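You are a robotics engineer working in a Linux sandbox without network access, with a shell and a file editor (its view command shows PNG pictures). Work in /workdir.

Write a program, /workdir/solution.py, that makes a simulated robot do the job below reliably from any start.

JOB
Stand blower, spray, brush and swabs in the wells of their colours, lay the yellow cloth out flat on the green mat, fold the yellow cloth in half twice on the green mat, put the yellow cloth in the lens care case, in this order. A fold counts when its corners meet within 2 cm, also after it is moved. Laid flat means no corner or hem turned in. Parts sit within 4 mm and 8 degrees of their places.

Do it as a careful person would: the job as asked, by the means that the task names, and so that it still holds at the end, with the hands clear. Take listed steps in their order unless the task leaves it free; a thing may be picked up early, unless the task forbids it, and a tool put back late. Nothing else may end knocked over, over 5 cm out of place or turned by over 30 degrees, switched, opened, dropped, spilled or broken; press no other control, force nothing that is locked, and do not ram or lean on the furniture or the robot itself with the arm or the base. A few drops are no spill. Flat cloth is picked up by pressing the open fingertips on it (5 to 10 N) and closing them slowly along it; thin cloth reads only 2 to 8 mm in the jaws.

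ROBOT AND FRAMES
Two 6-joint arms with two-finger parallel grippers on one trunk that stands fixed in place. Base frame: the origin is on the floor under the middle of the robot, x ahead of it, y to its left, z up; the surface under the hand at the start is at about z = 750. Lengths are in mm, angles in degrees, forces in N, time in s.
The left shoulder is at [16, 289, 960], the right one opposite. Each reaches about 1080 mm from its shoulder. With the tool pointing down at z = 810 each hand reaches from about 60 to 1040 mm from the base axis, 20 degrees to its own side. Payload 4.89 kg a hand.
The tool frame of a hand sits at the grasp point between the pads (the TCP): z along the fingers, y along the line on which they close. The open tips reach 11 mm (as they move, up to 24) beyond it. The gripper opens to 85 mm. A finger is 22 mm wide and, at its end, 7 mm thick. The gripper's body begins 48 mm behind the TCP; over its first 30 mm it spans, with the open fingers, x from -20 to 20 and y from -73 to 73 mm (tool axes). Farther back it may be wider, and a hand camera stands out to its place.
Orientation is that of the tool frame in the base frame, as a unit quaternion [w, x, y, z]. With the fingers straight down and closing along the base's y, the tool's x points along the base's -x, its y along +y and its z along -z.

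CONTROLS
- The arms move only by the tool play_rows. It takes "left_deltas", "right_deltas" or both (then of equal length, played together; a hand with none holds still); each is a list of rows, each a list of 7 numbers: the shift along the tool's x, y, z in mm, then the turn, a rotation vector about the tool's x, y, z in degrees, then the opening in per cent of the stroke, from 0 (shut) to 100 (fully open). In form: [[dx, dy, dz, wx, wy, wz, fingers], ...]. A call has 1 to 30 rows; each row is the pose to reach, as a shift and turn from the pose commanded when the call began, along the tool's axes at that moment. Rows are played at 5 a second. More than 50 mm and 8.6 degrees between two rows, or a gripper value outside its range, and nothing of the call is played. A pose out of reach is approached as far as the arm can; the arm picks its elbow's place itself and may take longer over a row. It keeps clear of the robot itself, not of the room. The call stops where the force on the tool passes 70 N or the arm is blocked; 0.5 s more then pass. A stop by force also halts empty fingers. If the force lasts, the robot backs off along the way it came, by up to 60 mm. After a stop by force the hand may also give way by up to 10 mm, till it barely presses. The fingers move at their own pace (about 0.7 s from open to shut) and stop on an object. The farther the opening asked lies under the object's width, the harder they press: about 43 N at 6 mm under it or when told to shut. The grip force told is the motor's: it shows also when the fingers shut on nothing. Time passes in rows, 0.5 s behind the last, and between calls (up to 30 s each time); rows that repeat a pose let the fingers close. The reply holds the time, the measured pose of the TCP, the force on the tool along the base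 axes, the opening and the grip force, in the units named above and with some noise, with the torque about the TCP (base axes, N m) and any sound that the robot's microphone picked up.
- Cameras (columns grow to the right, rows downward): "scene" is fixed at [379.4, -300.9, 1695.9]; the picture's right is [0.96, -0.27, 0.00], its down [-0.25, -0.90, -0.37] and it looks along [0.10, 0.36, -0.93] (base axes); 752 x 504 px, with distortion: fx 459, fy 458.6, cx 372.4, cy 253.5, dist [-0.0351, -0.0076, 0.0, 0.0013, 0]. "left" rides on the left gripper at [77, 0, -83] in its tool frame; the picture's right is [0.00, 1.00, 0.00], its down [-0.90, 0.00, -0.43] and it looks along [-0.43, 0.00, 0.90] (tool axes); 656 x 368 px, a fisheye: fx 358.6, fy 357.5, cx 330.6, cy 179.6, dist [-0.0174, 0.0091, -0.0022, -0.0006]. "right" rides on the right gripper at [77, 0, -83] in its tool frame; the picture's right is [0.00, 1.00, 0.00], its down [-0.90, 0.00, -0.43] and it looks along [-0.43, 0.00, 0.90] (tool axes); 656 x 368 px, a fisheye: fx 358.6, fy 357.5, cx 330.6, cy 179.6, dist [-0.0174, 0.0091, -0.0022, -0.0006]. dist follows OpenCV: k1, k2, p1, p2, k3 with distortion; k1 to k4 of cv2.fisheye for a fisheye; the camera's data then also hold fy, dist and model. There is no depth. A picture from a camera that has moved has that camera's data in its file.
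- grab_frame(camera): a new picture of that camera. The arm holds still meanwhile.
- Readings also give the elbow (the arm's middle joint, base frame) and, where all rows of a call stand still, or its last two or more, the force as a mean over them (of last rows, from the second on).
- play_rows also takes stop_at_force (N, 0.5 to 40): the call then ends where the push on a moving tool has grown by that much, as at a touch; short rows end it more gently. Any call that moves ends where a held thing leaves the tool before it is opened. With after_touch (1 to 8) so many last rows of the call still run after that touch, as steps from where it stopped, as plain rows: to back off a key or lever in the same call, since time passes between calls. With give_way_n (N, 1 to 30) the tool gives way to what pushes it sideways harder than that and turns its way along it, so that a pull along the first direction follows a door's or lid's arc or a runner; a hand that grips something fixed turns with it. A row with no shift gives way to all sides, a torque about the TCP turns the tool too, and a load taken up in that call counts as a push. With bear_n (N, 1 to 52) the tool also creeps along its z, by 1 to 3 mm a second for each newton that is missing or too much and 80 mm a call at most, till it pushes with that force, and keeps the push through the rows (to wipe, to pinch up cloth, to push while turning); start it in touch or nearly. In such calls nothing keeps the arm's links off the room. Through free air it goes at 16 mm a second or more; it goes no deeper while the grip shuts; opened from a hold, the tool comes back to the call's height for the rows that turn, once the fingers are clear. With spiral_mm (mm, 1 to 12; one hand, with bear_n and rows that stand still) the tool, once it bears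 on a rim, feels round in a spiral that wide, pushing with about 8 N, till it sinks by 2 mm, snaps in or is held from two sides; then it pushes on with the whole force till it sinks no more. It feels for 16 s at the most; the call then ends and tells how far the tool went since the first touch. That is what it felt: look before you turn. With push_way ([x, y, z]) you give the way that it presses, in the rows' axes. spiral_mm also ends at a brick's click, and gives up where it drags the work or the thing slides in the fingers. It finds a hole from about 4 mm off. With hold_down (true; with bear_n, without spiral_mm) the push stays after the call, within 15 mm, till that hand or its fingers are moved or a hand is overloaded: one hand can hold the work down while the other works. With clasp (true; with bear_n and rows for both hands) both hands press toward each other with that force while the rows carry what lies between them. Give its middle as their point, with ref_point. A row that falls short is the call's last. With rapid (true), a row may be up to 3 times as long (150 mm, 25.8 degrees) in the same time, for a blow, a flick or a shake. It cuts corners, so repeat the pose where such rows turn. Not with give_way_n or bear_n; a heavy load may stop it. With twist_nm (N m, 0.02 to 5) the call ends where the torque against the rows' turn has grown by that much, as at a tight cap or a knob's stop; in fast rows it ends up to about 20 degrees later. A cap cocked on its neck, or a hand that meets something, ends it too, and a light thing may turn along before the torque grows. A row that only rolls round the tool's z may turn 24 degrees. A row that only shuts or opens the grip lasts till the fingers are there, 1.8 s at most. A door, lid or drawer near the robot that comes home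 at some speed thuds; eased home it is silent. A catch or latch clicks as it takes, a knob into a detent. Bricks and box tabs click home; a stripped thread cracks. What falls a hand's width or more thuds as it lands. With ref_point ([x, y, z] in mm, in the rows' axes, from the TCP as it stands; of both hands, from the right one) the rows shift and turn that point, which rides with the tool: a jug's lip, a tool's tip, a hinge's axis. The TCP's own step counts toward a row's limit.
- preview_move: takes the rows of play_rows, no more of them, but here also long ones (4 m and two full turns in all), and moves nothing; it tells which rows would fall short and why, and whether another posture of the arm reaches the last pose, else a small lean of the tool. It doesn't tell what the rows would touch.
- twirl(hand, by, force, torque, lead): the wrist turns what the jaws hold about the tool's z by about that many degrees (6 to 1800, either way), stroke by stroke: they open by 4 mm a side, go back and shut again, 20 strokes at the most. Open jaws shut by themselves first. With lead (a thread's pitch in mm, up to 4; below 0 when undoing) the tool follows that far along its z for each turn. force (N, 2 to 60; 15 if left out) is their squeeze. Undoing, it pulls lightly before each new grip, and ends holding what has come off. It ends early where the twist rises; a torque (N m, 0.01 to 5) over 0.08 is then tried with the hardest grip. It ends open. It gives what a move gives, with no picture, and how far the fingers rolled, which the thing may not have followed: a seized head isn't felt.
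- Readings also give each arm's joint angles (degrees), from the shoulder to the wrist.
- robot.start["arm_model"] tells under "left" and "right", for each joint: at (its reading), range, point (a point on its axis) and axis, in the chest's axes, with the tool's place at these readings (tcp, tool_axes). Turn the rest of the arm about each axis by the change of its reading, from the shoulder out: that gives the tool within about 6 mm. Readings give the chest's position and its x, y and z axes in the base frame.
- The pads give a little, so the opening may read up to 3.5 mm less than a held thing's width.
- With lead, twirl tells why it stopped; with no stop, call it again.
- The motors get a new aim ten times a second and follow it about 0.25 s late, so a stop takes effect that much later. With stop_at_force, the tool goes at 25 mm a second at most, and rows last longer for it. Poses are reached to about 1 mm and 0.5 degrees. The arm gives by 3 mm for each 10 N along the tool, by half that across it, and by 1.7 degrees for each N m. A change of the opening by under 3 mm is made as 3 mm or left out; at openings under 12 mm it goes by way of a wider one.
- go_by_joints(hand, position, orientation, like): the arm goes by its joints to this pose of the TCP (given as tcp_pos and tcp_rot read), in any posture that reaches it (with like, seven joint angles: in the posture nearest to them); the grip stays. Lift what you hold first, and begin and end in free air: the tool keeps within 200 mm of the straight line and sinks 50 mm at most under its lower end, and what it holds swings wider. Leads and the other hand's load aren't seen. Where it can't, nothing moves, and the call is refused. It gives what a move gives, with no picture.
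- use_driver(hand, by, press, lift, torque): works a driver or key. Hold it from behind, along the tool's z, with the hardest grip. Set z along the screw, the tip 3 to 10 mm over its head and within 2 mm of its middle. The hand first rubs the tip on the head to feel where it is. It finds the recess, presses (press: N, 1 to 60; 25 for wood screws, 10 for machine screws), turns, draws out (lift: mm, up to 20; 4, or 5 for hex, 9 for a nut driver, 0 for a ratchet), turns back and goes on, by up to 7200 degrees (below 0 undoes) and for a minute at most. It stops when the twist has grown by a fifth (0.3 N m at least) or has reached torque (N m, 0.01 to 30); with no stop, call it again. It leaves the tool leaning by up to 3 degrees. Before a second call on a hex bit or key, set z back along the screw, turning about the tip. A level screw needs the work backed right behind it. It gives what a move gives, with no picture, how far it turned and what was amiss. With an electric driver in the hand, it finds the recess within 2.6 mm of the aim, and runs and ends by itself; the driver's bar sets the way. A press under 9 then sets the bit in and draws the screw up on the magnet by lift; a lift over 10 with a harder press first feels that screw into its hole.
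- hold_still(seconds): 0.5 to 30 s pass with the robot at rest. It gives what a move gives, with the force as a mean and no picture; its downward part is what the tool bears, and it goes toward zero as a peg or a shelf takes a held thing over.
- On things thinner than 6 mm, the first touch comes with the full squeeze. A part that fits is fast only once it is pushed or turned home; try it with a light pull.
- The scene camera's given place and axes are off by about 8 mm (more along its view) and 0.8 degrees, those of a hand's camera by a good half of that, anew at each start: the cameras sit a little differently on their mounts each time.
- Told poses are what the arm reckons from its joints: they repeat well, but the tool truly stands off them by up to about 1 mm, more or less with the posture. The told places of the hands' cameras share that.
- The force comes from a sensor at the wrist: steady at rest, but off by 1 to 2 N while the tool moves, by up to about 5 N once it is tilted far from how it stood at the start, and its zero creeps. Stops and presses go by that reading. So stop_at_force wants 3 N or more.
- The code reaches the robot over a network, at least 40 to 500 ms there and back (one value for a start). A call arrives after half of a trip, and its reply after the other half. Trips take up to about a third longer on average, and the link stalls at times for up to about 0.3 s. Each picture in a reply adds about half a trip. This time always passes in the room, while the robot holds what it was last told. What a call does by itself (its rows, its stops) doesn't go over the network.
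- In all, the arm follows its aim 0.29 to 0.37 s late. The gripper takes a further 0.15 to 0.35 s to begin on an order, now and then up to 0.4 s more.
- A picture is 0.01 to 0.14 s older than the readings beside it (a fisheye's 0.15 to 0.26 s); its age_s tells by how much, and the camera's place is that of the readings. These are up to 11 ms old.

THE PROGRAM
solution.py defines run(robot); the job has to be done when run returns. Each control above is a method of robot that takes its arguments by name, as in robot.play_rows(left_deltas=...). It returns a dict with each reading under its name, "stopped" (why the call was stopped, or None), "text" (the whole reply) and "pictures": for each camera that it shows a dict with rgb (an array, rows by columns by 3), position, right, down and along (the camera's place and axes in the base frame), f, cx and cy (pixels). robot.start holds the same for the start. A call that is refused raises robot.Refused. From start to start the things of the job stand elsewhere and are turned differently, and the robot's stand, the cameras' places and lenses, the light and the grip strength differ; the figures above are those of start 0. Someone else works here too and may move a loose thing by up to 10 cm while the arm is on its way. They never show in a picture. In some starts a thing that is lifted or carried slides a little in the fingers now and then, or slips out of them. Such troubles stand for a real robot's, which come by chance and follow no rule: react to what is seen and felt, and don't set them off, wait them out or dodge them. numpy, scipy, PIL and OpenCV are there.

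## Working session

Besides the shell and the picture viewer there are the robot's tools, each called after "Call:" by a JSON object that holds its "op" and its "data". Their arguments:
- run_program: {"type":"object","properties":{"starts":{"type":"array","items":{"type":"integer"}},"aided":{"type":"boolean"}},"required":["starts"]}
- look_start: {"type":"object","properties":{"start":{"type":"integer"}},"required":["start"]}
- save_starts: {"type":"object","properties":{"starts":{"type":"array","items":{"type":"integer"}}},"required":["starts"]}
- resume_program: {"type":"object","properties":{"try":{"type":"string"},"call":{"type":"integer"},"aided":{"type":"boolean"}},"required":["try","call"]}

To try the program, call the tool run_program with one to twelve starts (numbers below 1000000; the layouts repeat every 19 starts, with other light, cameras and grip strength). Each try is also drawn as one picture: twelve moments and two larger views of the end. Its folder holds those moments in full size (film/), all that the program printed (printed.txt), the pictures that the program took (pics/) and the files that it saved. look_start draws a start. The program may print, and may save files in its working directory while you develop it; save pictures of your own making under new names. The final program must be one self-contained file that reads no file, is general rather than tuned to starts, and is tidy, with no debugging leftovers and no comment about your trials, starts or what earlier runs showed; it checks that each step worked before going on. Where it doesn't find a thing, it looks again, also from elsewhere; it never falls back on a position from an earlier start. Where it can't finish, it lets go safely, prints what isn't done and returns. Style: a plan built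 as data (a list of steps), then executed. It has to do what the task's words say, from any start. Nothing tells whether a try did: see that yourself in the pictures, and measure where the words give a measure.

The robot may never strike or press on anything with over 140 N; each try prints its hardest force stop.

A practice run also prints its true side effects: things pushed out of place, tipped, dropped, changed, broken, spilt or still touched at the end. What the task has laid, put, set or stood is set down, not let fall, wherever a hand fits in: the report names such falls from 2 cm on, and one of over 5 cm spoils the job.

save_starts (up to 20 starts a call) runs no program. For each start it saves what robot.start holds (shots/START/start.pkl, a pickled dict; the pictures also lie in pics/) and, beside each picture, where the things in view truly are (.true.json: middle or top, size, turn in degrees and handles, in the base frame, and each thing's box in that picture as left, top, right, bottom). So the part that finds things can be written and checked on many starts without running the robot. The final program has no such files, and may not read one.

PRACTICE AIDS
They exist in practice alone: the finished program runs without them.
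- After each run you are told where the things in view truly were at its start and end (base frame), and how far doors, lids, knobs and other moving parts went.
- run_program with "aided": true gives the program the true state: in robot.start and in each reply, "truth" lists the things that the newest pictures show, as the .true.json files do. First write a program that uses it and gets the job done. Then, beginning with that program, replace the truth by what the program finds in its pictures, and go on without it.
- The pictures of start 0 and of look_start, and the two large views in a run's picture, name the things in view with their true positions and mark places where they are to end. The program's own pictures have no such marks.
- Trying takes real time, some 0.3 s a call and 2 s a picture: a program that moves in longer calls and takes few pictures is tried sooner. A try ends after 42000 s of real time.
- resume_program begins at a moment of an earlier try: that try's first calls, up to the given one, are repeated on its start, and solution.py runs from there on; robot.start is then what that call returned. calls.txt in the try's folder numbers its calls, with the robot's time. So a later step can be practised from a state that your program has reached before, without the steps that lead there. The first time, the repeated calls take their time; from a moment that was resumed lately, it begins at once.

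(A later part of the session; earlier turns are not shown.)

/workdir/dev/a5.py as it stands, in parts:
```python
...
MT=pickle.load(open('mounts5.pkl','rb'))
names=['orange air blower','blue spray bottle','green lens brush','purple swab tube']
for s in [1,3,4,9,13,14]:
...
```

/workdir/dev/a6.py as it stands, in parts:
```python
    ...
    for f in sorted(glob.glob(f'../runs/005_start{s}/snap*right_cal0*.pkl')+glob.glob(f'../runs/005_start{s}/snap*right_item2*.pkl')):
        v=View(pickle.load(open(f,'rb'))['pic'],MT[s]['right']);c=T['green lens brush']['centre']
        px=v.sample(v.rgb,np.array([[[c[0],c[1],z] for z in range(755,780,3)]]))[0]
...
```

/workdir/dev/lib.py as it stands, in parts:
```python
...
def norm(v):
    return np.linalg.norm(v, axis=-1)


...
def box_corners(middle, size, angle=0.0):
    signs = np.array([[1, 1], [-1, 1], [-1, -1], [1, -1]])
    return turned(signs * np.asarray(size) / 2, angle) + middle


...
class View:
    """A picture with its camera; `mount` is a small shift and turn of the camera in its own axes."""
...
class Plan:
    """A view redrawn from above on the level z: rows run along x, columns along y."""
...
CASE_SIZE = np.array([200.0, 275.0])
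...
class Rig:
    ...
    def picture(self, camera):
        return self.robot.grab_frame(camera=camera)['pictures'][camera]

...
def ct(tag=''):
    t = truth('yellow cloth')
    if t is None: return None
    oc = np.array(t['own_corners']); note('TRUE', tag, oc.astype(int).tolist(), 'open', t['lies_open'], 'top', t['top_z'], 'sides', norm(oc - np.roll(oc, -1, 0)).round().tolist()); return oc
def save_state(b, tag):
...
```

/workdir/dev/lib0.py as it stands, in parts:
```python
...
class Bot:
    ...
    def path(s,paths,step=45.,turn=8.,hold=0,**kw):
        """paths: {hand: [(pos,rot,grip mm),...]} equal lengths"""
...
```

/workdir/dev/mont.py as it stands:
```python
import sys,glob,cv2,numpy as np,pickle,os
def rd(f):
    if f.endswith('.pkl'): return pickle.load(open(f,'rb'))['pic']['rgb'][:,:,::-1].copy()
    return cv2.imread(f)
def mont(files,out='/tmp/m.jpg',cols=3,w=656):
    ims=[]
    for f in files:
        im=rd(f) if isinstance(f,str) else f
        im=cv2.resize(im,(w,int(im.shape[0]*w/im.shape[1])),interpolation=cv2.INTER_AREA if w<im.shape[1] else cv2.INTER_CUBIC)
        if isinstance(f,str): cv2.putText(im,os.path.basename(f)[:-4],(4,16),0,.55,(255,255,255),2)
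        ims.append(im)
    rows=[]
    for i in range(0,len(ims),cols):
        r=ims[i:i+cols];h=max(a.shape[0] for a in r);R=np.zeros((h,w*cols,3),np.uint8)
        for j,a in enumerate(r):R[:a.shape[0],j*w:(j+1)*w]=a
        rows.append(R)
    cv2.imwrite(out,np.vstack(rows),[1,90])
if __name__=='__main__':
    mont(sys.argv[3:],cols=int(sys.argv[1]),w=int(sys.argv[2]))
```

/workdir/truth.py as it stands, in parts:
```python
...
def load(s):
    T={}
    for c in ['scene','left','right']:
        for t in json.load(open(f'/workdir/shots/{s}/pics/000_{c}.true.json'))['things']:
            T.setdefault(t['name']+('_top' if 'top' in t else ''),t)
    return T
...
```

View /tmp/m.jpg

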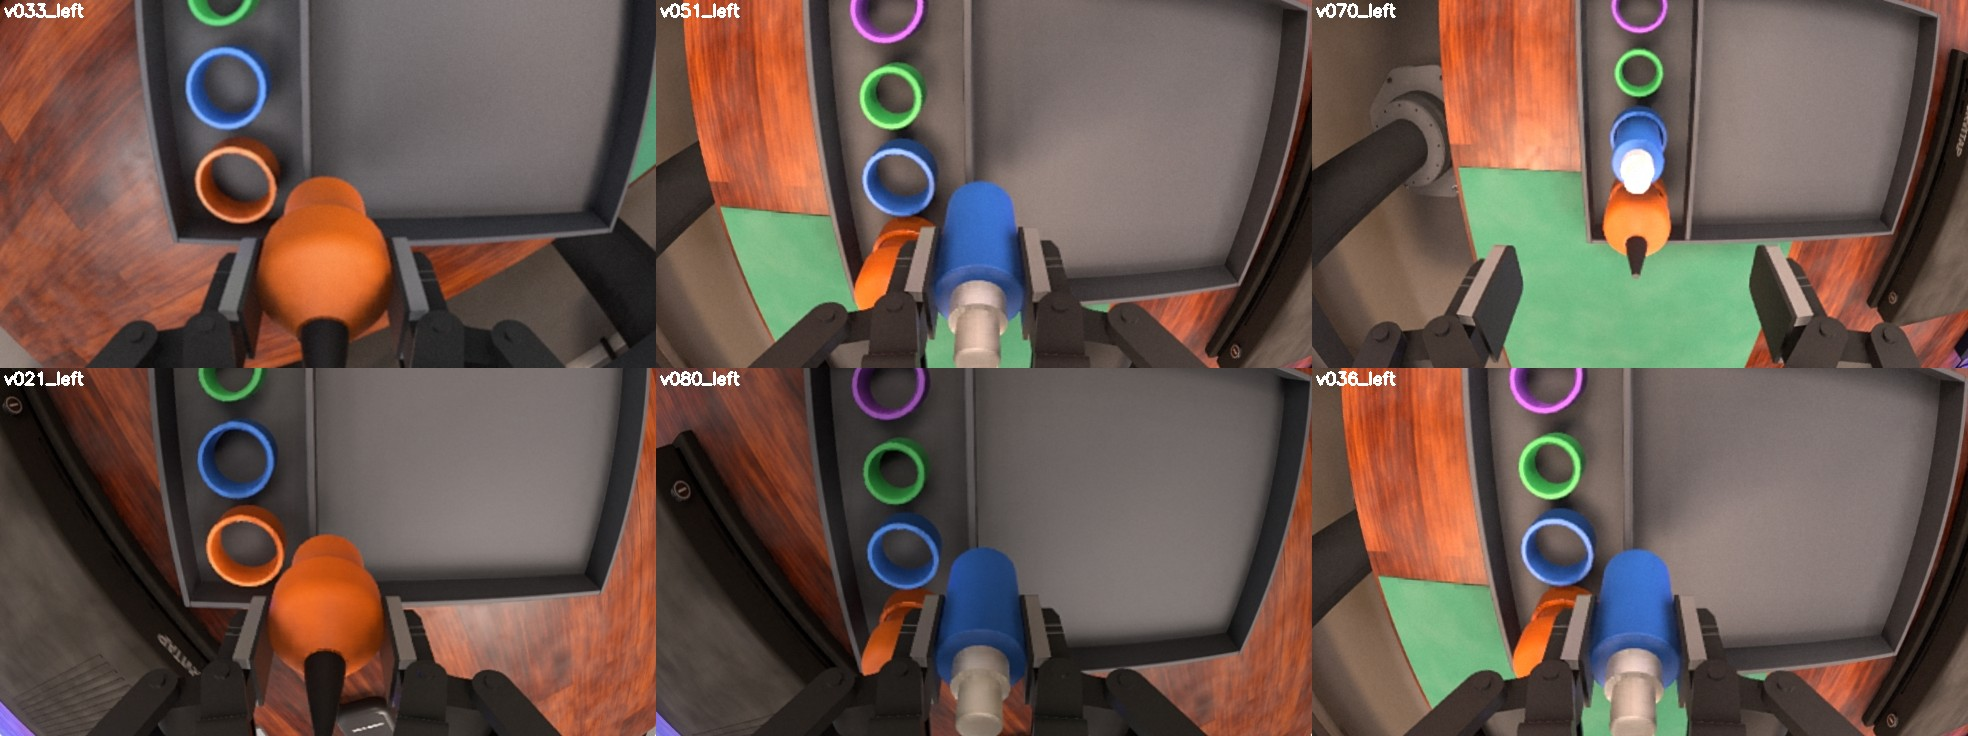

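```bash
cd /workdir/runs; for s in 1 3 11 12 14; do echo == $s; grep -B3 "depth" 006_start$s/log.txt | sed 's/the force on the tool changed by as much as was asked; the commanded pose now lies on the row.s line, as far along as the tool got//; s/array//g' | grep -v "^--" | grep -v "move None" | cut -c1-190 | awk 'NR<=36' | paste - - - | sed 's/\t\[[0-9 .|]*\]/ /g; s/move stopped in//; s/{.stop_at_force.: 5}//' | cut -c1-260; done
```

```text
== 1
[21 59.0|235] in hand (([0.55, 0.24]), 1.0525050163269043) [449.43 150.46]   row 5 (right hand):   ('right', ([449.1, 149.9, 826.5]), ([0., 0., 0.]), 43.2)  depth 1.5
[26 67.3|269] in hand (([0.89, 0.29]), 1.0541235208511353) [449.36 150.17]   row 5 (right hand):   ('right', ([449.2, 149.9, 826.4]), ([ 0. , -0.4,  0.1]), 43.2)  depth 1.6
[31 75.5|304] in hand (([0.34, 0.25]), 1.1193724870681763) [449.28 150.61]   row 5 (right hand):   ('right', ([448.7, 150.6, 827.6]), ([ 0.4, -0.1,  1.3]), 43.2)  depth 0.4
[36 83.8|338] in hand (([0.45, 0.53]), 1.0614537000656128) [449.1  150.28]   row 5 (right hand):   ('right', ([448.7, 149.9, 826.3]), ([ 0.7, -0.7,  0. ]), 43.2)  depth 1.7
[52 113.6|439] in hand (([-0.33, -0.31]), 1.0055088996887207) [449.14 150.11]   row 6 (right hand):   ('right', ([449.2, 149.8, 824.1]), ([-0.2,  0.5, -0.5]), 43.7)  depth 3.9
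[57 121.9|472] in hand (([-0.29,  0.07]), 0.9404525756835938) [449.54 150.64]   row 6 (right hand):   ('right', ([449.2, 150.3, 824.5]), ([-0.2, -1.1, -0.1]), 43.7)  depth 3.5
[62 130.4|508] in hand (([-0.52, -0.41]), 1.0267466306686401) [449.13 150.09]   row 6 (right hand):   ('right', ([449. , 149.8, 824.2]), ([ 0.1, -0.8,  0.2]), 43.7)  depth 3.8
[67 138.7|541] in hand (([-0.63, -0.57]), 0.9381281733512878) [449.23 150.54]   row 6 (right hand):   ('right', ([449.1, 149.7, 824.3]), ([-0.4, -0.6,  0.2]), 43.7)  depth 3.7
[83 169.0|630] in hand (([-0.33,  0.17]), 0.914277195930481) [449.33 150.27]   row 6 (right hand):   ('right', ([449. , 149.5, 824.8]), ([-0.3, -0.7, -0.4]), 43.7)  depth 3.2
[88 177.2|654] in hand (([-0.05,  0.16]), 0.9451353549957275) [449.47 150.05]   row 6 (right hand):   ('right', ([449.2, 150. , 825.5]), ([-0.5, -0.6, -0.2]), 43.7)  depth 2.5
[93 185.5|685] in hand (([-0.13, -0.03]), 0.9895931482315063) [449.35 150.06]   row 3 (right hand):   ('right', ([449.3, 149.8, 830.6]), ([-0.2, -0.3,  0.2]), 42.9)  depth -2.6
[98 193.5|722] in hand (([1.69, 3.08]), 1.0834934711456299) [448.83 150.37]   row 3 (right hand):   ('right', ([449. , 150.4, 833.8]), ([ 0.5, -0.5, -0.2]), 42.1)  depth -5.8
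== 3
[21 50.8|199] in hand (([-0.16, -0.11]), 1.2280640602111816) [697.42 206.29]   row 10 (left hand):   ('left', ([697.5, 206.4, 813.6]), ([-0.3, -0.3,  0.4]), 43.0)  depth 14.4
[36 77.0|291] in hand (([-0.11, -1.74]), 0.5183022618293762) [695.56 256.  ]   row 5 (left hand):   ('left', ([696.1, 256.5, 824.3]), ([-0.6,  0.6, -0.5]), 29.7)  depth 0.7
[41 84.0|321] in hand (([-0.18, -2.03]), 0.4865786135196686) [695.45 255.71]   row 5 (left hand):   ('left', ([696.2, 256.7, 824.2]), ([-0.2,  0.4, -0.5]), 29.7)  depth 0.8
[46 91.0|350] in hand (([-0.41, -1.99]), 0.5167348980903625) [695.32 255.51]   row 5 (left hand):   ('left', ([695.8, 256. , 825.6]), ([ 0.8,  1.1, -1. ]), 29.7)  depth -0.6
[64 121.8|467] in hand (([ 0.12, -0.75]), 0.46490997076034546) [695.68 255.14]   row 11 (left hand):   ('left', ([696.3, 255. , 808.3]), ([-0.3, -0.7, -0.2]), 29.7)  depth 16.7
== 11
[21 56.3|228] in hand (([-0.86, -1.81]), 0.9059133529663086) [755.3  258.69]   row 4 (left hand):   ('left', ([755.2, 258.3, 832. ]), ([-0.3, -0.6,  0.3]), 42.0)  depth -4.0
[26 63.6|258] in hand (([-1.51, -1.87]), 0.8279696702957153) [755.12 258.54]   row 4 (left hand):   ('left', ([754.8, 259.1, 831.4]), ([-0.6, -0.8,  0.7]), 42.0)  depth -3.4
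[31 70.7|288] in hand (([-1. , -1.8]), 0.8347110152244568) [755.23 258.52]   row 4 (left hand):   ('left', ([754.3, 258.1, 830.7]), ([-0.2, -0.2, -0.4]), 42.0)  depth -2.7
[36 77.7|320] in hand (([-1.09, -1.86]), 0.8498498201370239) [755.45 258.69]   row 4 (left hand):   ('left', ([755.3, 258.4, 831.9]), ([-1.1, -0.3,  0.8]), 42.0)  depth -3.9
[52 106.1|423] in hand (([0.67, 0.48]), 0.9851544499397278) [755.46 258.25]   row 11 (left hand):   ('left', ([755. , 258.6, 810.5]), ([ 0.3, -0.1,  1.4]), 43.6)  depth 17.5
[84 168.1|614] in hand (([0.36, 0.98]), 0.5615900158882141) [731.78 214.4 ]   row 11 (left hand):   ('left', ([731.6, 214.3, 808.4]), ([-0.3,  0. ,  0.5]), 30.0)  depth 16.6
[100 200.4|715] in hand (([-0.74, -0.1 ]), 0.2203884869813919) [709.62 174.68]   row 10 (right hand):   ('right', ([709.9, 175.2, 806.9]), ([-0.1,  0.5,  1.9]), 21.6)  depth 15.1
[115 227.6|827] in hand (([0.19, 0.3 ]), 0.2284574955701828) [688.93 135.84]   row 11 (right hand):   ('right', ([688.9, 135.7, 804.7]), ([-0.2,  0. ,  1. ]), 25.6)  depth 15.3
== 12
[60 149.4|531] in hand (([-0.04,  1.99]), 0.7163125276565552) [461.73 494.14]   row 11 (left hand):   ('left', ([462.3, 494.5, 809. ]), ([-0.2, -0.3,  0.4]), 43.7)  depth 19.0
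[75 185.1|633] in hand (([1.65, 1.67]), 0.2542034089565277) [505.54 518.23]   row 6 (left hand):   ('left', ([505.1, 517.8, 821.1]), ([ 0.3, -0.8, -0.4]), 29.9)  depth 3.9
[80 194.0|661] in hand (([1.37, 1.57]), 0.28294646739959717) [505.92 518.69]   row 5 (left hand):   ('left', ([506. , 518.3, 822.5]), ([ 0.1, -0.5, -0.2]), 29.9)  depth 2.5
[85 202.8|701] in hand (([1.6 , 1.36]), 0.2872503101825714) [505.73 518.42]   row 6 (left hand):   ('left', ([505.6, 518.1, 821.8]), ([-0.2, -1.2, -0.2]), 29.9)  depth 3.2
[90 211.7|743] in hand (([1.54, 1.37]), 0.2643948197364807) [505.56 518.78]   row 6 (left hand):   ('left', ([505.7, 518.6, 822.5]), ([-0.2, -0.6, -0.3]), 29.9)  depth 2.5
[106 247.8|891] in hand (([ 0.41, -0.28]), 0.2668614387512207) [506.07 518.57]   row 11 (left hand):   ('left', ([506.9, 518.6, 805.8]), ([ 0.2, -0.7, -0.1]), 29.7)  depth 19.2
[122 286.3|1016] in hand (([-0.9 ,  0.14]), 0.13019058108329773) [544.92 540.56]   row 11 (left hand):   ('left', ([545.2, 540.5, 804.6]), ([ 0.4, -0.6,  0.7]), 22.1)  depth 17.4
[137 322.3|1141] in hand (([0.73, 0.75]), 0.14769966900348663) [582.89 562.32]   row 6 (left hand):   ('left', ([583.4, 562.1, 816.1]), ([-0.3, -1.1,  0. ]), 26.0)  depth 3.9
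[142 331.3|1179] in hand (([0.15, 1.4 ]), 0.1300581991672516) [582.84 562.25]   row 6 (left hand):   ('left', ([582.9, 561.9, 815.8]), ([ 0.2, -0.4, -0.6]), 26.0)  depth 4.2
[147 340.1|1220] in hand (([0.79, 0.97]), 0.14877519011497498) [582.37 562.13]   row 7 (left hand):   ('left', ([582.9, 561.9, 815.9]), ([-0.5, -0.6, -0.4]), 26.0)  depth 4.1
[152 349.2|1260] in hand (([0.72, 0.74]), 0.14875687658786774) [582.67 562.23]   row 11 (left hand):   ('left', ([582.7, 562.3, 802.7]), ([ 0.7, -0.4,  1.1]), 26.0)  depth 17.3
== 14
[21 53.1|220] in hand (([-0.45,  1.04]), 0.979868471622467) [476.37 208.99]   row 10 (right hand):   ('right', ([476.8, 209.3, 812.8]), ([-0.2,  0.7,  0.8]), 43.2)  depth 15.2
[36 80.7|317] in hand (([-0.76,  0.84]), 0.4731265604496002) [514.33 241.94]   row 10 (right hand):   ('right', ([514.1, 242. , 809.7]), ([0. , 0.6, 0.4]), 29.6)  depth 15.3
[51 108.1|409] in hand (([-0.53,  0.2 ]), 0.10886479169130325) [547.3  271.31]   row 11 (right hand):   ('right', ([547.6, 271.7, 805.3]), ([0.4, 0.2, 0.8]), 22.0)  depth 16.7
[66 136.2|512] in hand (([-0.27,  0.68]), 0.13087527453899384) [579.4 300.5]   row 7 (right hand):   ('right', ([579.9, 300.1, 814.9]), ([-0.3,  0.3, -0.4]), 25.6)  depth 5.1
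[71 143.4|546] in hand (([-0.75,  0.55]), 0.1639559119939804) [579.72 300.93]   row 7 (right hand):   ('right', ([579.2, 300.3, 812. ]), ([-0.4,  0.3, -0.4]), 25.6)  depth 8.0
[88 179.3|654] in hand (([0.61, 0.44]), 0.18948084115982056) [580.76 299.73]   row 6 (left hand):   ('left', ([580.7, 299.5, 816.8]), ([ 0.5, -0.2,  0.3]), 25.6)  depth 3.2
[93 186.1|688] in hand (([ 0.7 , -0.11]), 0.20902687311172485) [581.29 299.84]   row 5 (left hand):   ('left', ([581.3, 300.3, 818. ]), ([-0.8, -0.2, -0.5]), 25.6)  depth 2.0
[98 193.1|724] in hand (([ 1.01, -0.27]), 0.22703701257705688) [581.35 299.57]   row 5 (left hand):   ('left', ([581.6, 299.5, 817.8]), ([ 0.4, -0.1, -0.5]), 25.6)  depth 2.2
[103 200.2|761] in hand (([0.5, 0.7]), 0.21021027863025665) [580.86 300.11]   row 5 (left hand):   ('left', ([581. , 300.4, 817.8]), ([ 0.4, -0.4, -0.6]), 25.6)  depth 2.2
[120 236.0|912] in hand (([-1.5, -0.2]), 0.12705007195472717) [579.12 300.71]   row 6 (right hand):   ('right', ([579.4, 301.2, 816.9]), ([-0.2,  0.4, -0.3]), 25.6)  depth 3.1
[125 243.2|942] in hand (([-0.98, -0.47]), 0.16311763226985931) [579.6  300.87]   row 7 (right hand):   ('right', ([580.4, 301.6, 815.8]), ([1.4, 1.2, 1.2]), 25.6)  depth 4.2
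[130 250.3|979] in hand (([-1.5 , -0.63]), 0.14613094925880432) [579.   300.43]   row 6 (right hand):   ('right', ([578.9, 300. , 817.8]), ([-0.4,  0.1,  0.4]), 25.6)  depth 2.2
```

```bash
cd /workdir/dev; ls ../runs/006_start3/ | tr '\n' ' '; ls ../runs/006_start3/pics | head -20 | tr '\n' ' '; cat > /tmp/a.py <<'E'
import sys,pickle,cv2,numpy as np,glob
sys.path.insert(0,'/workdir/dev')
from PIL import Image
fs=sorted(glob.glob('/workdir/runs/006_start3/pics/*right.png'))[:4]+['/workdir/runs/006_start3/pics/'+f for f in []]
ims=[np.array(Image.open(f).convert('RGB')) for f in fs]
from mont import mont
print(fs)
cv2.imwrite('/tmp/m.jpg',np.vstack([np.hstack(ims[:2]),np.hstack(ims[2:4])])[...,::-1])
E
python3 /tmp/a.py
```

```text
calls.txt film film.png log.txt pics printed.txt solution.py state_survey.pkl v014_left.pkl v016_left.pkl v021_left.pkl v027_left.pkl v029_left.pkl v031_left.pkl v036_left.pkl v041_left.pkl v046_left.pkl v051_left.pkl v057_left.pkl v059_left.pkl v064_left.pkl v070_left.pkl v072_scene.pkl v074_left.pkl v076_right.pkl v078_scene.pkl v080_left.pkl v082_right.pkl v084_scene.pkl v086_left.pkl v088_right.pkl v090_scene.pkl v092_left.pkl v094_right.pkl v096_scene.pkl v098_left.pkl v100_right.pkl v102_scene.pkl v104_left.pkl v106_right.pkl 000_left.json 000_left.png 000_right.json 000_right.png 000_scene.json 000_scene.png 002_scene.json 002_scene.png 004_left.json 004_left.png 005_right.json 005_right.png 008_left.json 008_left.png 009_right.json 009_right.png 011_left.json 011_left.png 012_right.json 012_right.png ['/workdir/runs/006_start3/pics/000_right.png', '/workdir/runs/006_start3/pics/005_right.png', '/workdir/runs/006_start3/pics/009_right.png', '/workdir/runs/006_start3/pics/012_right.png']
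```

View /tmp/m.jpg

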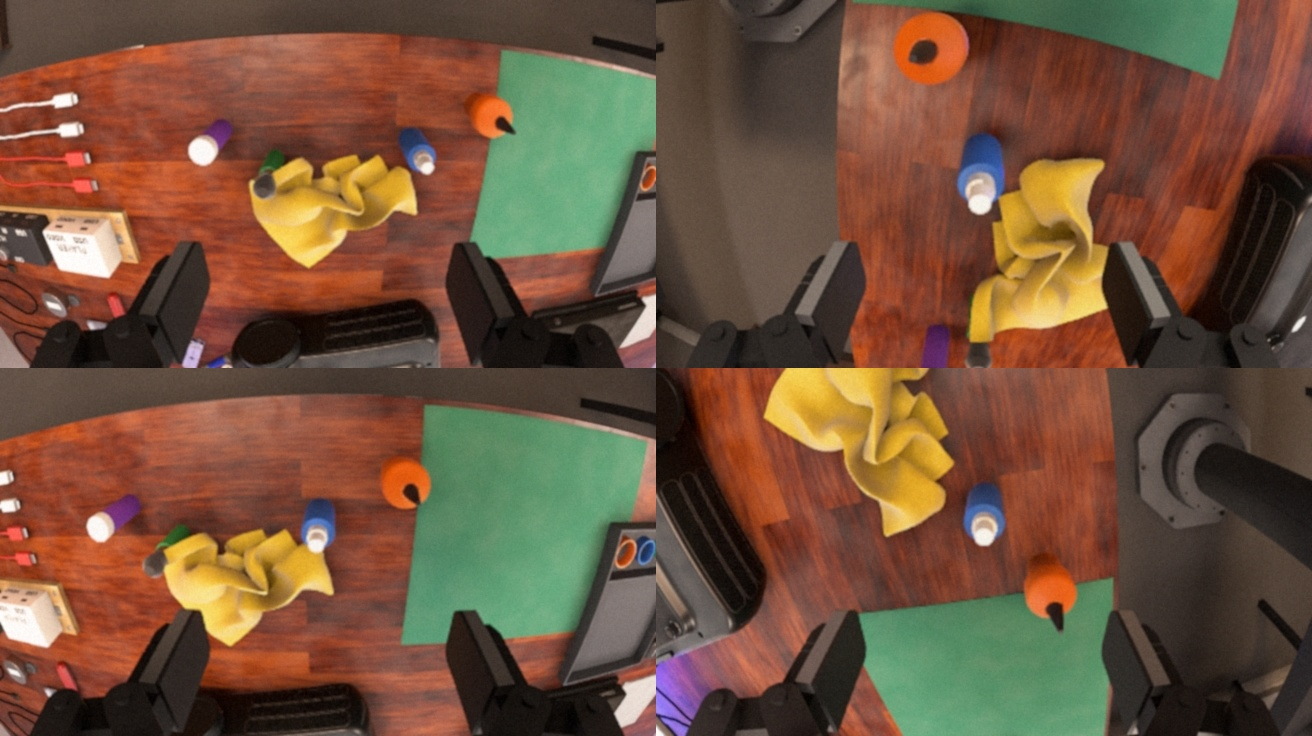

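```bash
cd /workdir; cat truth.py; cat > /tmp/a.py <<'E'
import sys,pickle,cv2,numpy as np,glob
sys.path.insert(0,'/workdir/dev'); sys.path.insert(0,'/workdir')
from lib import *
from truth import load
ims=[]
for s in range(19):
    t=load(s); st=pickle.load(open(f'/workdir/shots/{s}/start.pkl','rb'))
    c=t['yellow cloth']; oc=np.array(c['own_corners'])
    names=['orange air blower','blue spray bottle','green lens brush','purple swab tube']
    print(s,[ (n.split()[-2][:4], int(norm(oc[:,:2]-t[n]['middle'][:2]).min())) for n in names if n in t], oc[:,2].astype(int), c['top_z'])
    v=View(st['pictures']['right']); p=Plan(v,np.array(c['middle'][:2])-[50,0],200,770,1.0)
    if p.seen[150:250,100:300].mean()<0.8: p=Plan(View(st['pictures']['scene']),np.array(c['middle'][:2])-[50,0],200,770,1.0)
    im=np.ascontiguousarray(p.rgb[::-1,::-1]); cv2.putText(im,str(s),(5,25),0,0.8,(255,255,255),2); ims.append(im)
ims.append(ims[0]*0)
cv2.imwrite('/tmp/m.jpg',np.vstack([np.hstack(ims[i:i+5]) for i in range(0,20,5)])[...,::-1])
E
python3 /tmp/a.py
```

```text
import json,pickle,sys,numpy as np
def load(s):
    T={}
    for c in ['scene','left','right']:
        for t in json.load(open(f'/workdir/shots/{s}/pics/000_{c}.true.json'))['things']:
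            T.setdefault(t['name']+('_top' if 'top' in t else ''),t)
    return T
def rect(c,size,yaw):
    a=np.radians(yaw);R=np.array([[np.cos(a),-np.sin(a)],[np.sin(a),np.cos(a)]])
    return np.array([R@np.array([sx*size[0]/2,sy*size[1]/2])+c[:2] for sx,sy in[(1,1),(-1,1),(-1,-1),(1,-1)]])Traceback (most recent call last):
  File "/tmp/a.py", line 10, in <module>
    print(s,[ (n.split()[-2][:4], int(norm(oc[:,:2]-t[n]['middle'][:2]).min())) for n in names if n in t], oc[:,2].astype(int), c['top_z'])
                                                    ~~~~^^^^^^^^^^
KeyError: 'middle'
```

View /tmp/m.jpg

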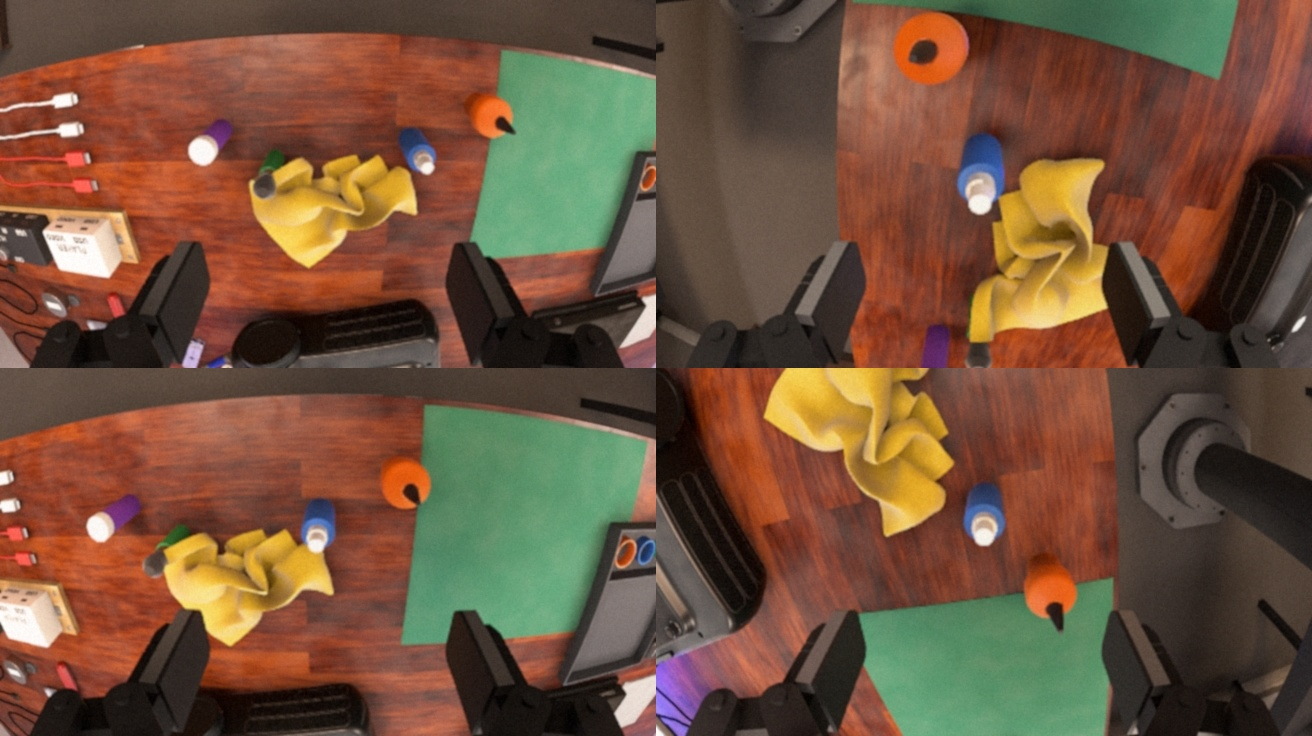

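```bash
cd /workdir; python3 -c "
from truth import load
t=load(3); print(t['green lens brush']); print(t['yellow cloth'])"; sed -i "s/\['middle'\]/['centre']/g" /tmp/a.py; python3 /tmp/a.py 2>&1 | tail -22
```

```text
{'name': 'green lens brush', 'centre': [684.0, -360.0, 794.0], 'size': [23.0, 23.0, 88.0], 'yaw': -44.0, 'tilt': 0, 'foot_top_z': [750.0, 838.0], 'box': [223, 420, 238, 434]}
{'name': 'yellow cloth', 'centre': [736.0, -294.0, 764.0], 'corners': [[849.0, -325.0, 752.0], [753.0, -189.0, 765.0], [680.0, -240.0, 751.0], [720.0, -393.0, 757.0]], 'top_z': 811.0, 'own_corners': [[749.0, -208.0, 751.0], [680.0, -265.0, 751.0], [675.0, -355.0, 811.0], [849.0, -325.0, 752.0]], 'lies_open': 0.36, 'box': [230, 366, 329, 475]}
0 [('air', 148), ('spra', 46), ('lens', 60), ('swab', 98)] [751 751 751 751] 800.0
1 [('air', 136), ('spra', 66), ('lens', 140), ('swab', 58)] [751 751 751 751] 795.0
2 [('air', 62), ('spra', 132), ('lens', 106), ('swab', 86)] [751 751 782 753] 797.0
3 [('air', 154), ('spra', 66), ('lens', 10), ('swab', 73)] [751 751 811 752] 811.0
4 [('air', 101), ('spra', 67), ('lens', 168), ('swab', 58)] [751 751 759 753] 802.0
5 [('air', 138), ('spra', 99), ('lens', 81), ('swab', 45)] [751 751 759 751] 798.0
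6 [('air', 104), ('spra', 117), ('lens', 88), ('swab', 38)] [751 751 751 751] 800.0
7 [('air', 118), ('spra', 92), ('lens', 115), ('swab', 76)] [751 751 751 755] 810.0
8 [('air', 99), ('spra', 142), ('lens', 94), ('swab', 87)] [751 751 751 754] 803.0
9 [('air', 53), ('spra', 119), ('lens', 71), ('swab', 77)] [751 751 751 752] 801.0
10 [('air', 129), ('spra', 79), ('lens', 84), ('swab', 125)] [751 751 780 754] 804.0
11 [('air', 107), ('spra', 167), ('lens', 157), ('swab', 211)] [751 751 788 753] 808.0
12 [('air', 152), ('spra', 103), ('lens', 117), ('swab', 43)] [751 751 781 751] 795.0
13 [('air', 96), ('spra', 18), ('lens', 63), ('swab', 157)] [751 751 754 752] 807.0
14 [('air', 135), ('spra', 115), ('lens', 119), ('swab', 40)] [751 751 788 751] 797.0
15 [('air', 106), ('spra', 105), ('lens', 128), ('swab', 95)] [751 751 751 751] 799.0
16 [('air', 169), ('spra', 110), ('lens', 90), ('swab', 101)] [751 751 770 751] 800.0
17 [('air', 88), ('spra', 154), ('lens', 132), ('swab', 124)] [751 751 757 751] 797.0
18 [('air', 65), ('spra', 37), ('lens', 109), ('swab', 154)] [751 751 780 752] 810.0
```

View /tmp/m.jpg

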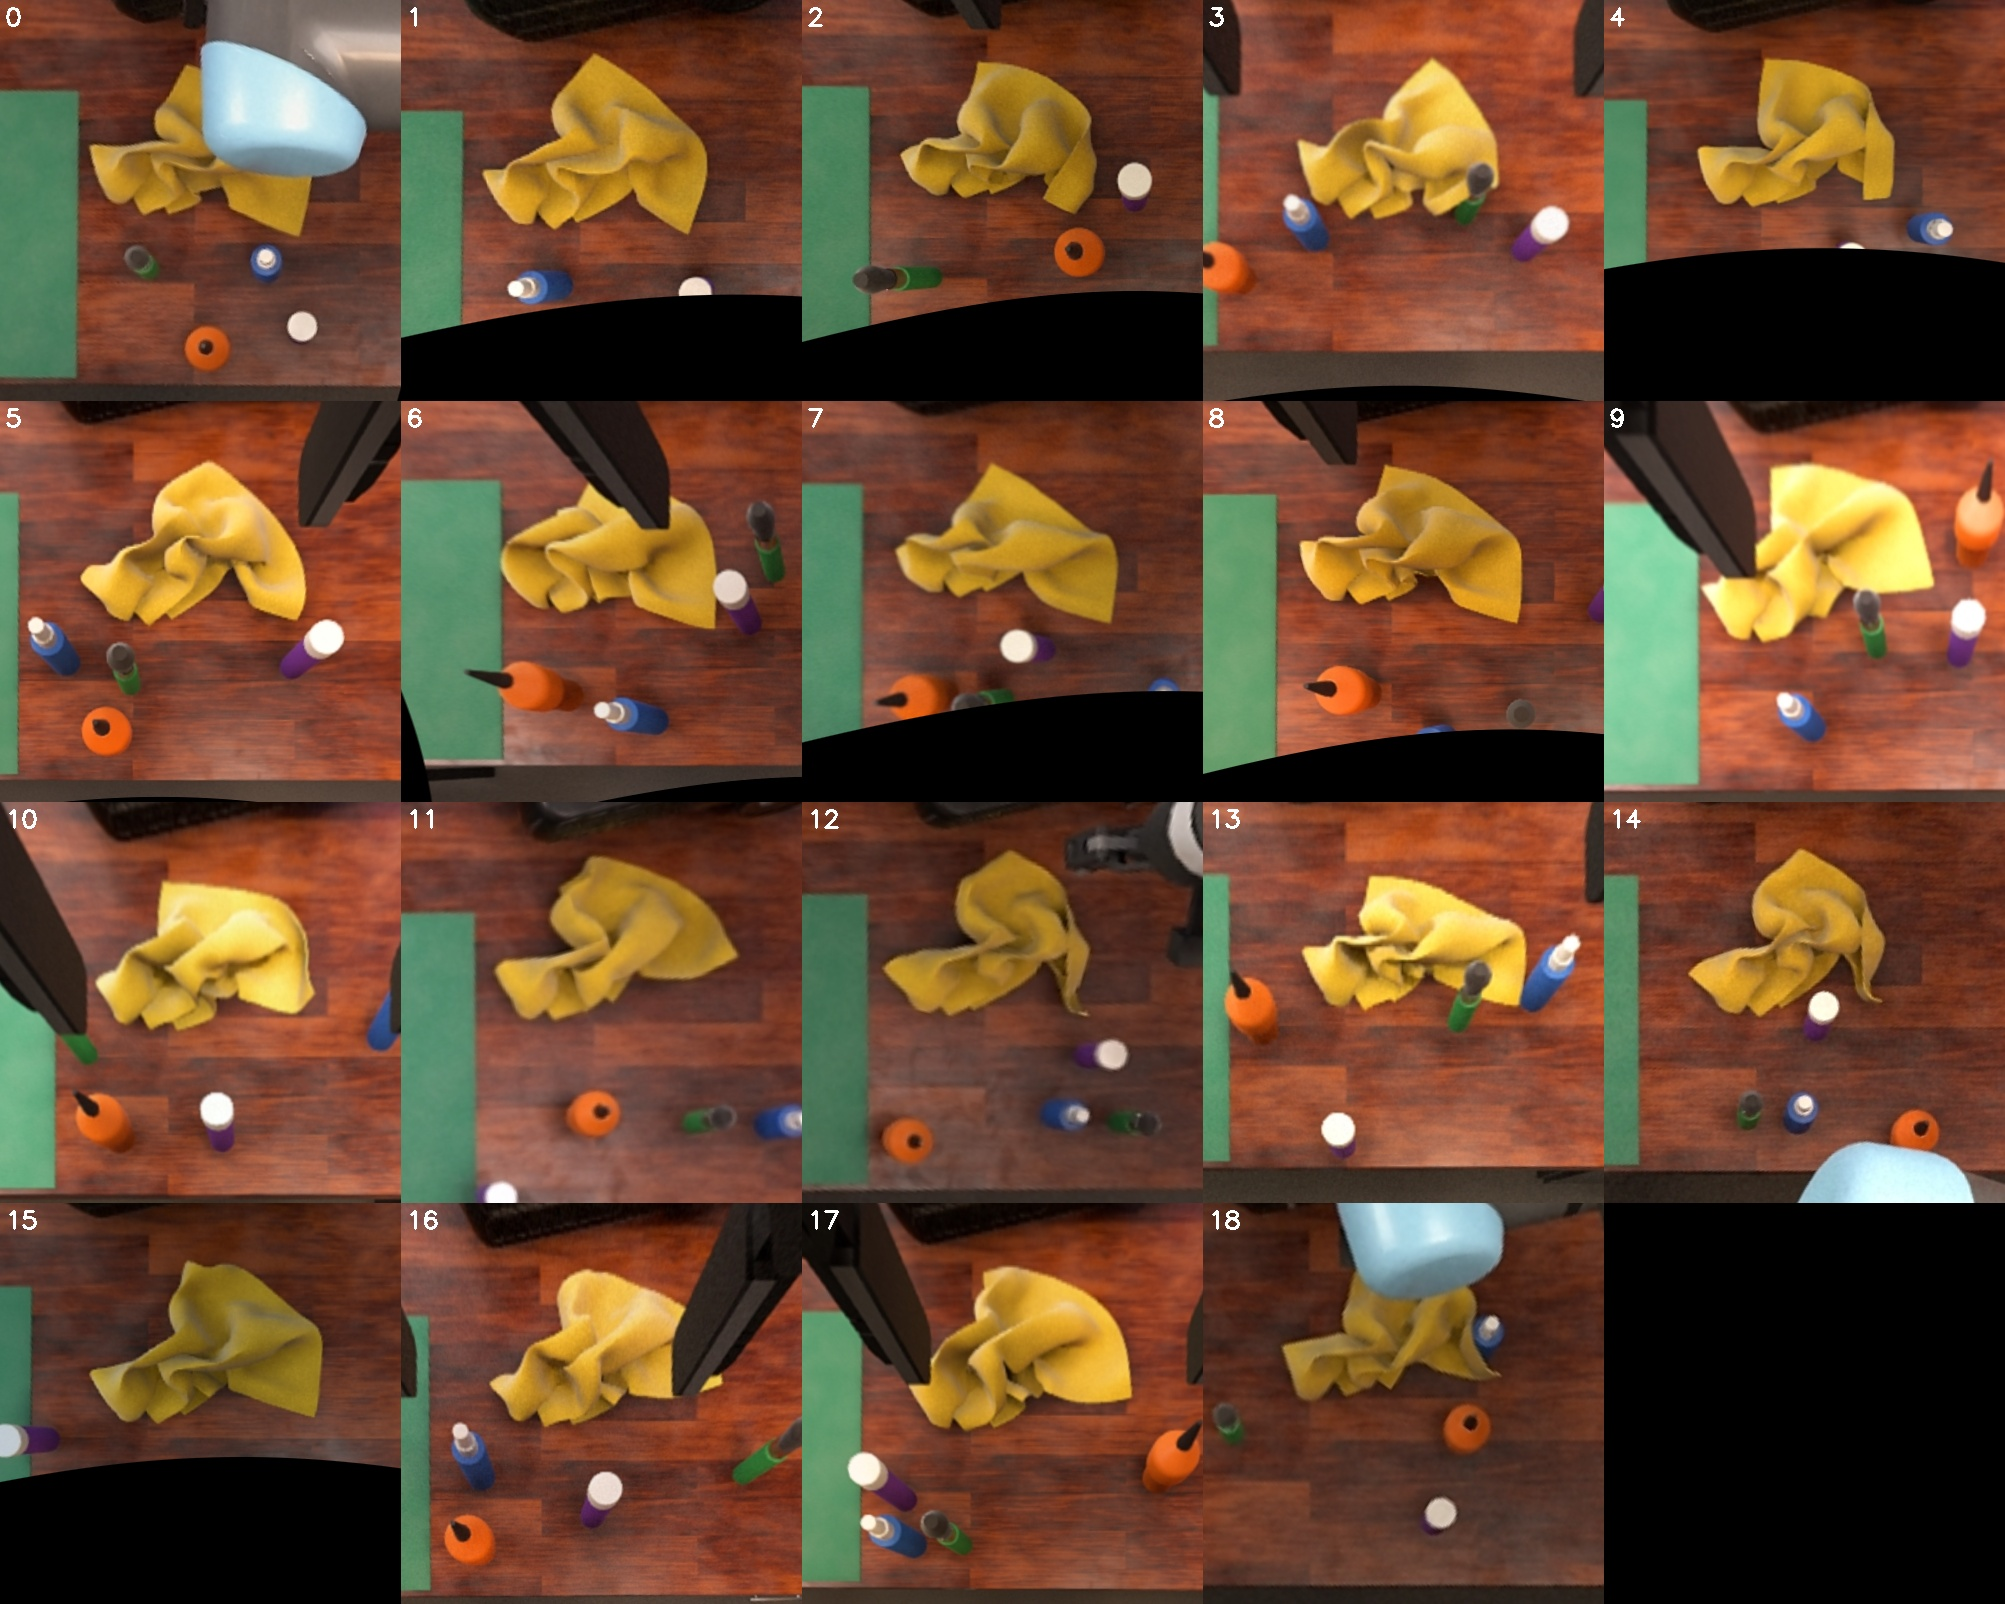

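```bash
cd /workdir; cat > /tmp/a.py <<'E'
import sys,pickle,cv2,numpy as np,glob
sys.path.insert(0,'/workdir/dev'); sys.path.insert(0,'/workdir')
from lib import *
from truth import load,rect
for s in range(19):
    t=load(s); m=np.array(t['green mat_top']['top'][:2]); c=t['lens care case']
    r=box_corners(np.array(c['centre'][:2]),CASE_SIZE,c['yaw'])
    names=['orange air blower','blue spray bottle','green lens brush','purple swab tube']
    print(s,m,'case min y',int(r[:,1].min()-m[1]),[ (np.array(t[n]['centre'][:2])-m).astype(int).tolist() for n in names if n in t])
E
python3 /tmp/a.py; cat dev/cl0.py dev/e4.py
```

```text
0 [544.  60.] case min y 44 [[-119, -298], [-34, -355], [-35, -233], [-99, -390]]
1 [544.  10.] case min y 25 [[-99, -245], [-30, -258], [-107, -336], [-35, -406]]
2 [594.  60.] case min y 110 [[-24, -384], [-105, -353], [-48, -223], [34, -434]]
3 [694.  60.] case min y 113 [[-78, -184], [-34, -262], [-10, -420], [-48, -482]]
4 [494. 110.] case min y 210 [[-55, -261], [13, -448], [-96, -199], [-13, -371]]
5 [644.  60.] case min y 112 [[-110, -261], [-30, -210], [-54, -278], [-35, -448]]
6 [694.  10.] case min y 33 [[-80, -229], [-107, -323], [52, -451], [-2, -424]]
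7 [544.  10.] case min y 4 [[-74, -246], [-70, -479], [-78, -310], [-26, -351]]
8 [494.  60.] case min y 62 [[-60, -253], [-107, -335], [-80, -414], [27, -498]]
9 [644.  60.] case min y 41 [[97, -449], [-89, -279], [-5, -348], [-12, -435]]
10 [644.  10.] case min y 191 [[-94, -229], [12, -506], [-5, -194], [-96, -338]]
11 [544.  60.] case min y 31 [[-59, -268], [-68, -455], [-66, -379], [-139, -173]]
12 [544. 110.] case min y 161 [[-102, -192], [-77, -351], [-86, -416], [-18, -384]]
13 [644.  60.] case min y 15 [[-11, -194], [20, -474], [-4, -396], [-132, -277]]
14 [494.  10.] case min y 0 [[-125, -434], [-102, -322], [-102, -271], [-9, -341]]
15 [494.  10.] case min y 182 [[-68, -252], [-77, -400], [-110, -341], [-10, -177]]
16 [694.  10.] case min y 180 [[-104, -213], [-25, -216], [-24, -499], [-68, -336]]
17 [694.  10.] case min y 82 [[-33, -485], [-107, -218], [-107, -272], [-58, -209]]
18 [494. 160.] case min y 232 [[-5, -434], [85, -452], [-1, -203], [-91, -405]]
def cloth(b,tag=''):
    t=b.truth('yellow cloth')
    if t is None: print(tag,'no cloth'); return None
    oc=np.array(t['own_corners'])
    print('   cloth',tag,oc.astype(int).tolist(),'open',t['lies_open'],'top',t['top_z'],'sides',np.linalg.norm(oc-np.roll(oc,-1,0),axis=1).round().tolist(),{k:v for k,v in t.items() if k not in('name','centre','corners','top_z','own_corners','lies_open','box')} or '',flush=True)
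    return oc
def pinch(b,T,w=40,f=7,n=4,z0=782):
    """T: {hand:(xy,rot)}"""
    b.path({h:[((*T[h][0],z0+50),T[h][1],w),((*T[h][0],z0),T[h][1],w)] for h in T})
    rows={h:[(b.pos(h),b.rot(h),w/0.85)]*3 for h in T}
    rep=b.play(rows,bear_n=f); b.say('touch')
    rows={h:[(b.pos(h),b.rot(h),w*(1-k/n)/0.85) for k in list(range(1,n+1))] for h in T}
    rep=b.play(rows,bear_n=f); b.say('pinched')
def run(robot):
    b=Bot(robot)
    M=np.array(b.truth('green mat',True)['top'][:2]); C=b.truth('lens care case'); cc=np.array(C['centre'][:2]); cy=C['yaw']
    def view(h,p,z,yaw,back=0):
        R=down(yaw); return (np.array([*p,z])+R.apply([-77+back,0,83]),R,85)
    b.path({'left':[((330,480,1050),down(0),85)],'right':[((330,-560,1050),down(0),85)]},hold=1)
    b.snap('scene','park')
    for k,(yaw,z,back) in enumerate([(0,1100,130),(80,1050,110),(-80,1000,90)]):
        b.path({'left':[view('left',M+[-40,230],z,-yaw,back)],'right':[view('right',M+[-40,-230],z,yaw,back)]},hold=2)
        b.snap('left',f'cal{k}'); b.snap('right',f'cal{k}')
    W=cc+rot2([0,100],cy)
    yaw=wrap(cy+90,-30,180)
    names=['orange air blower','blue spray bottle','green lens brush','purple swab tube']
    b.snap('scene','x')
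    P=[np.array(b.truth(n)['centre'][:2]) if b.truth(n) else M+[-50,-300] for n in names]
    for k,(p,(yw,z)) in enumerate(zip(P,[(yaw,950),(yaw+60,970),(yaw-60,970),(yaw,1020)])):
        b.path({'left':[view('left',W,z,yw,70)],'right':[((*p,900),down([0,40,-40,80][k]),85)]},hold=2)
        b.snap('left',f'well{k}'); b.snap('right',f'item{k}')
    if M[0]<600:
        b.go('left',(330,480,1050),down(0))
```

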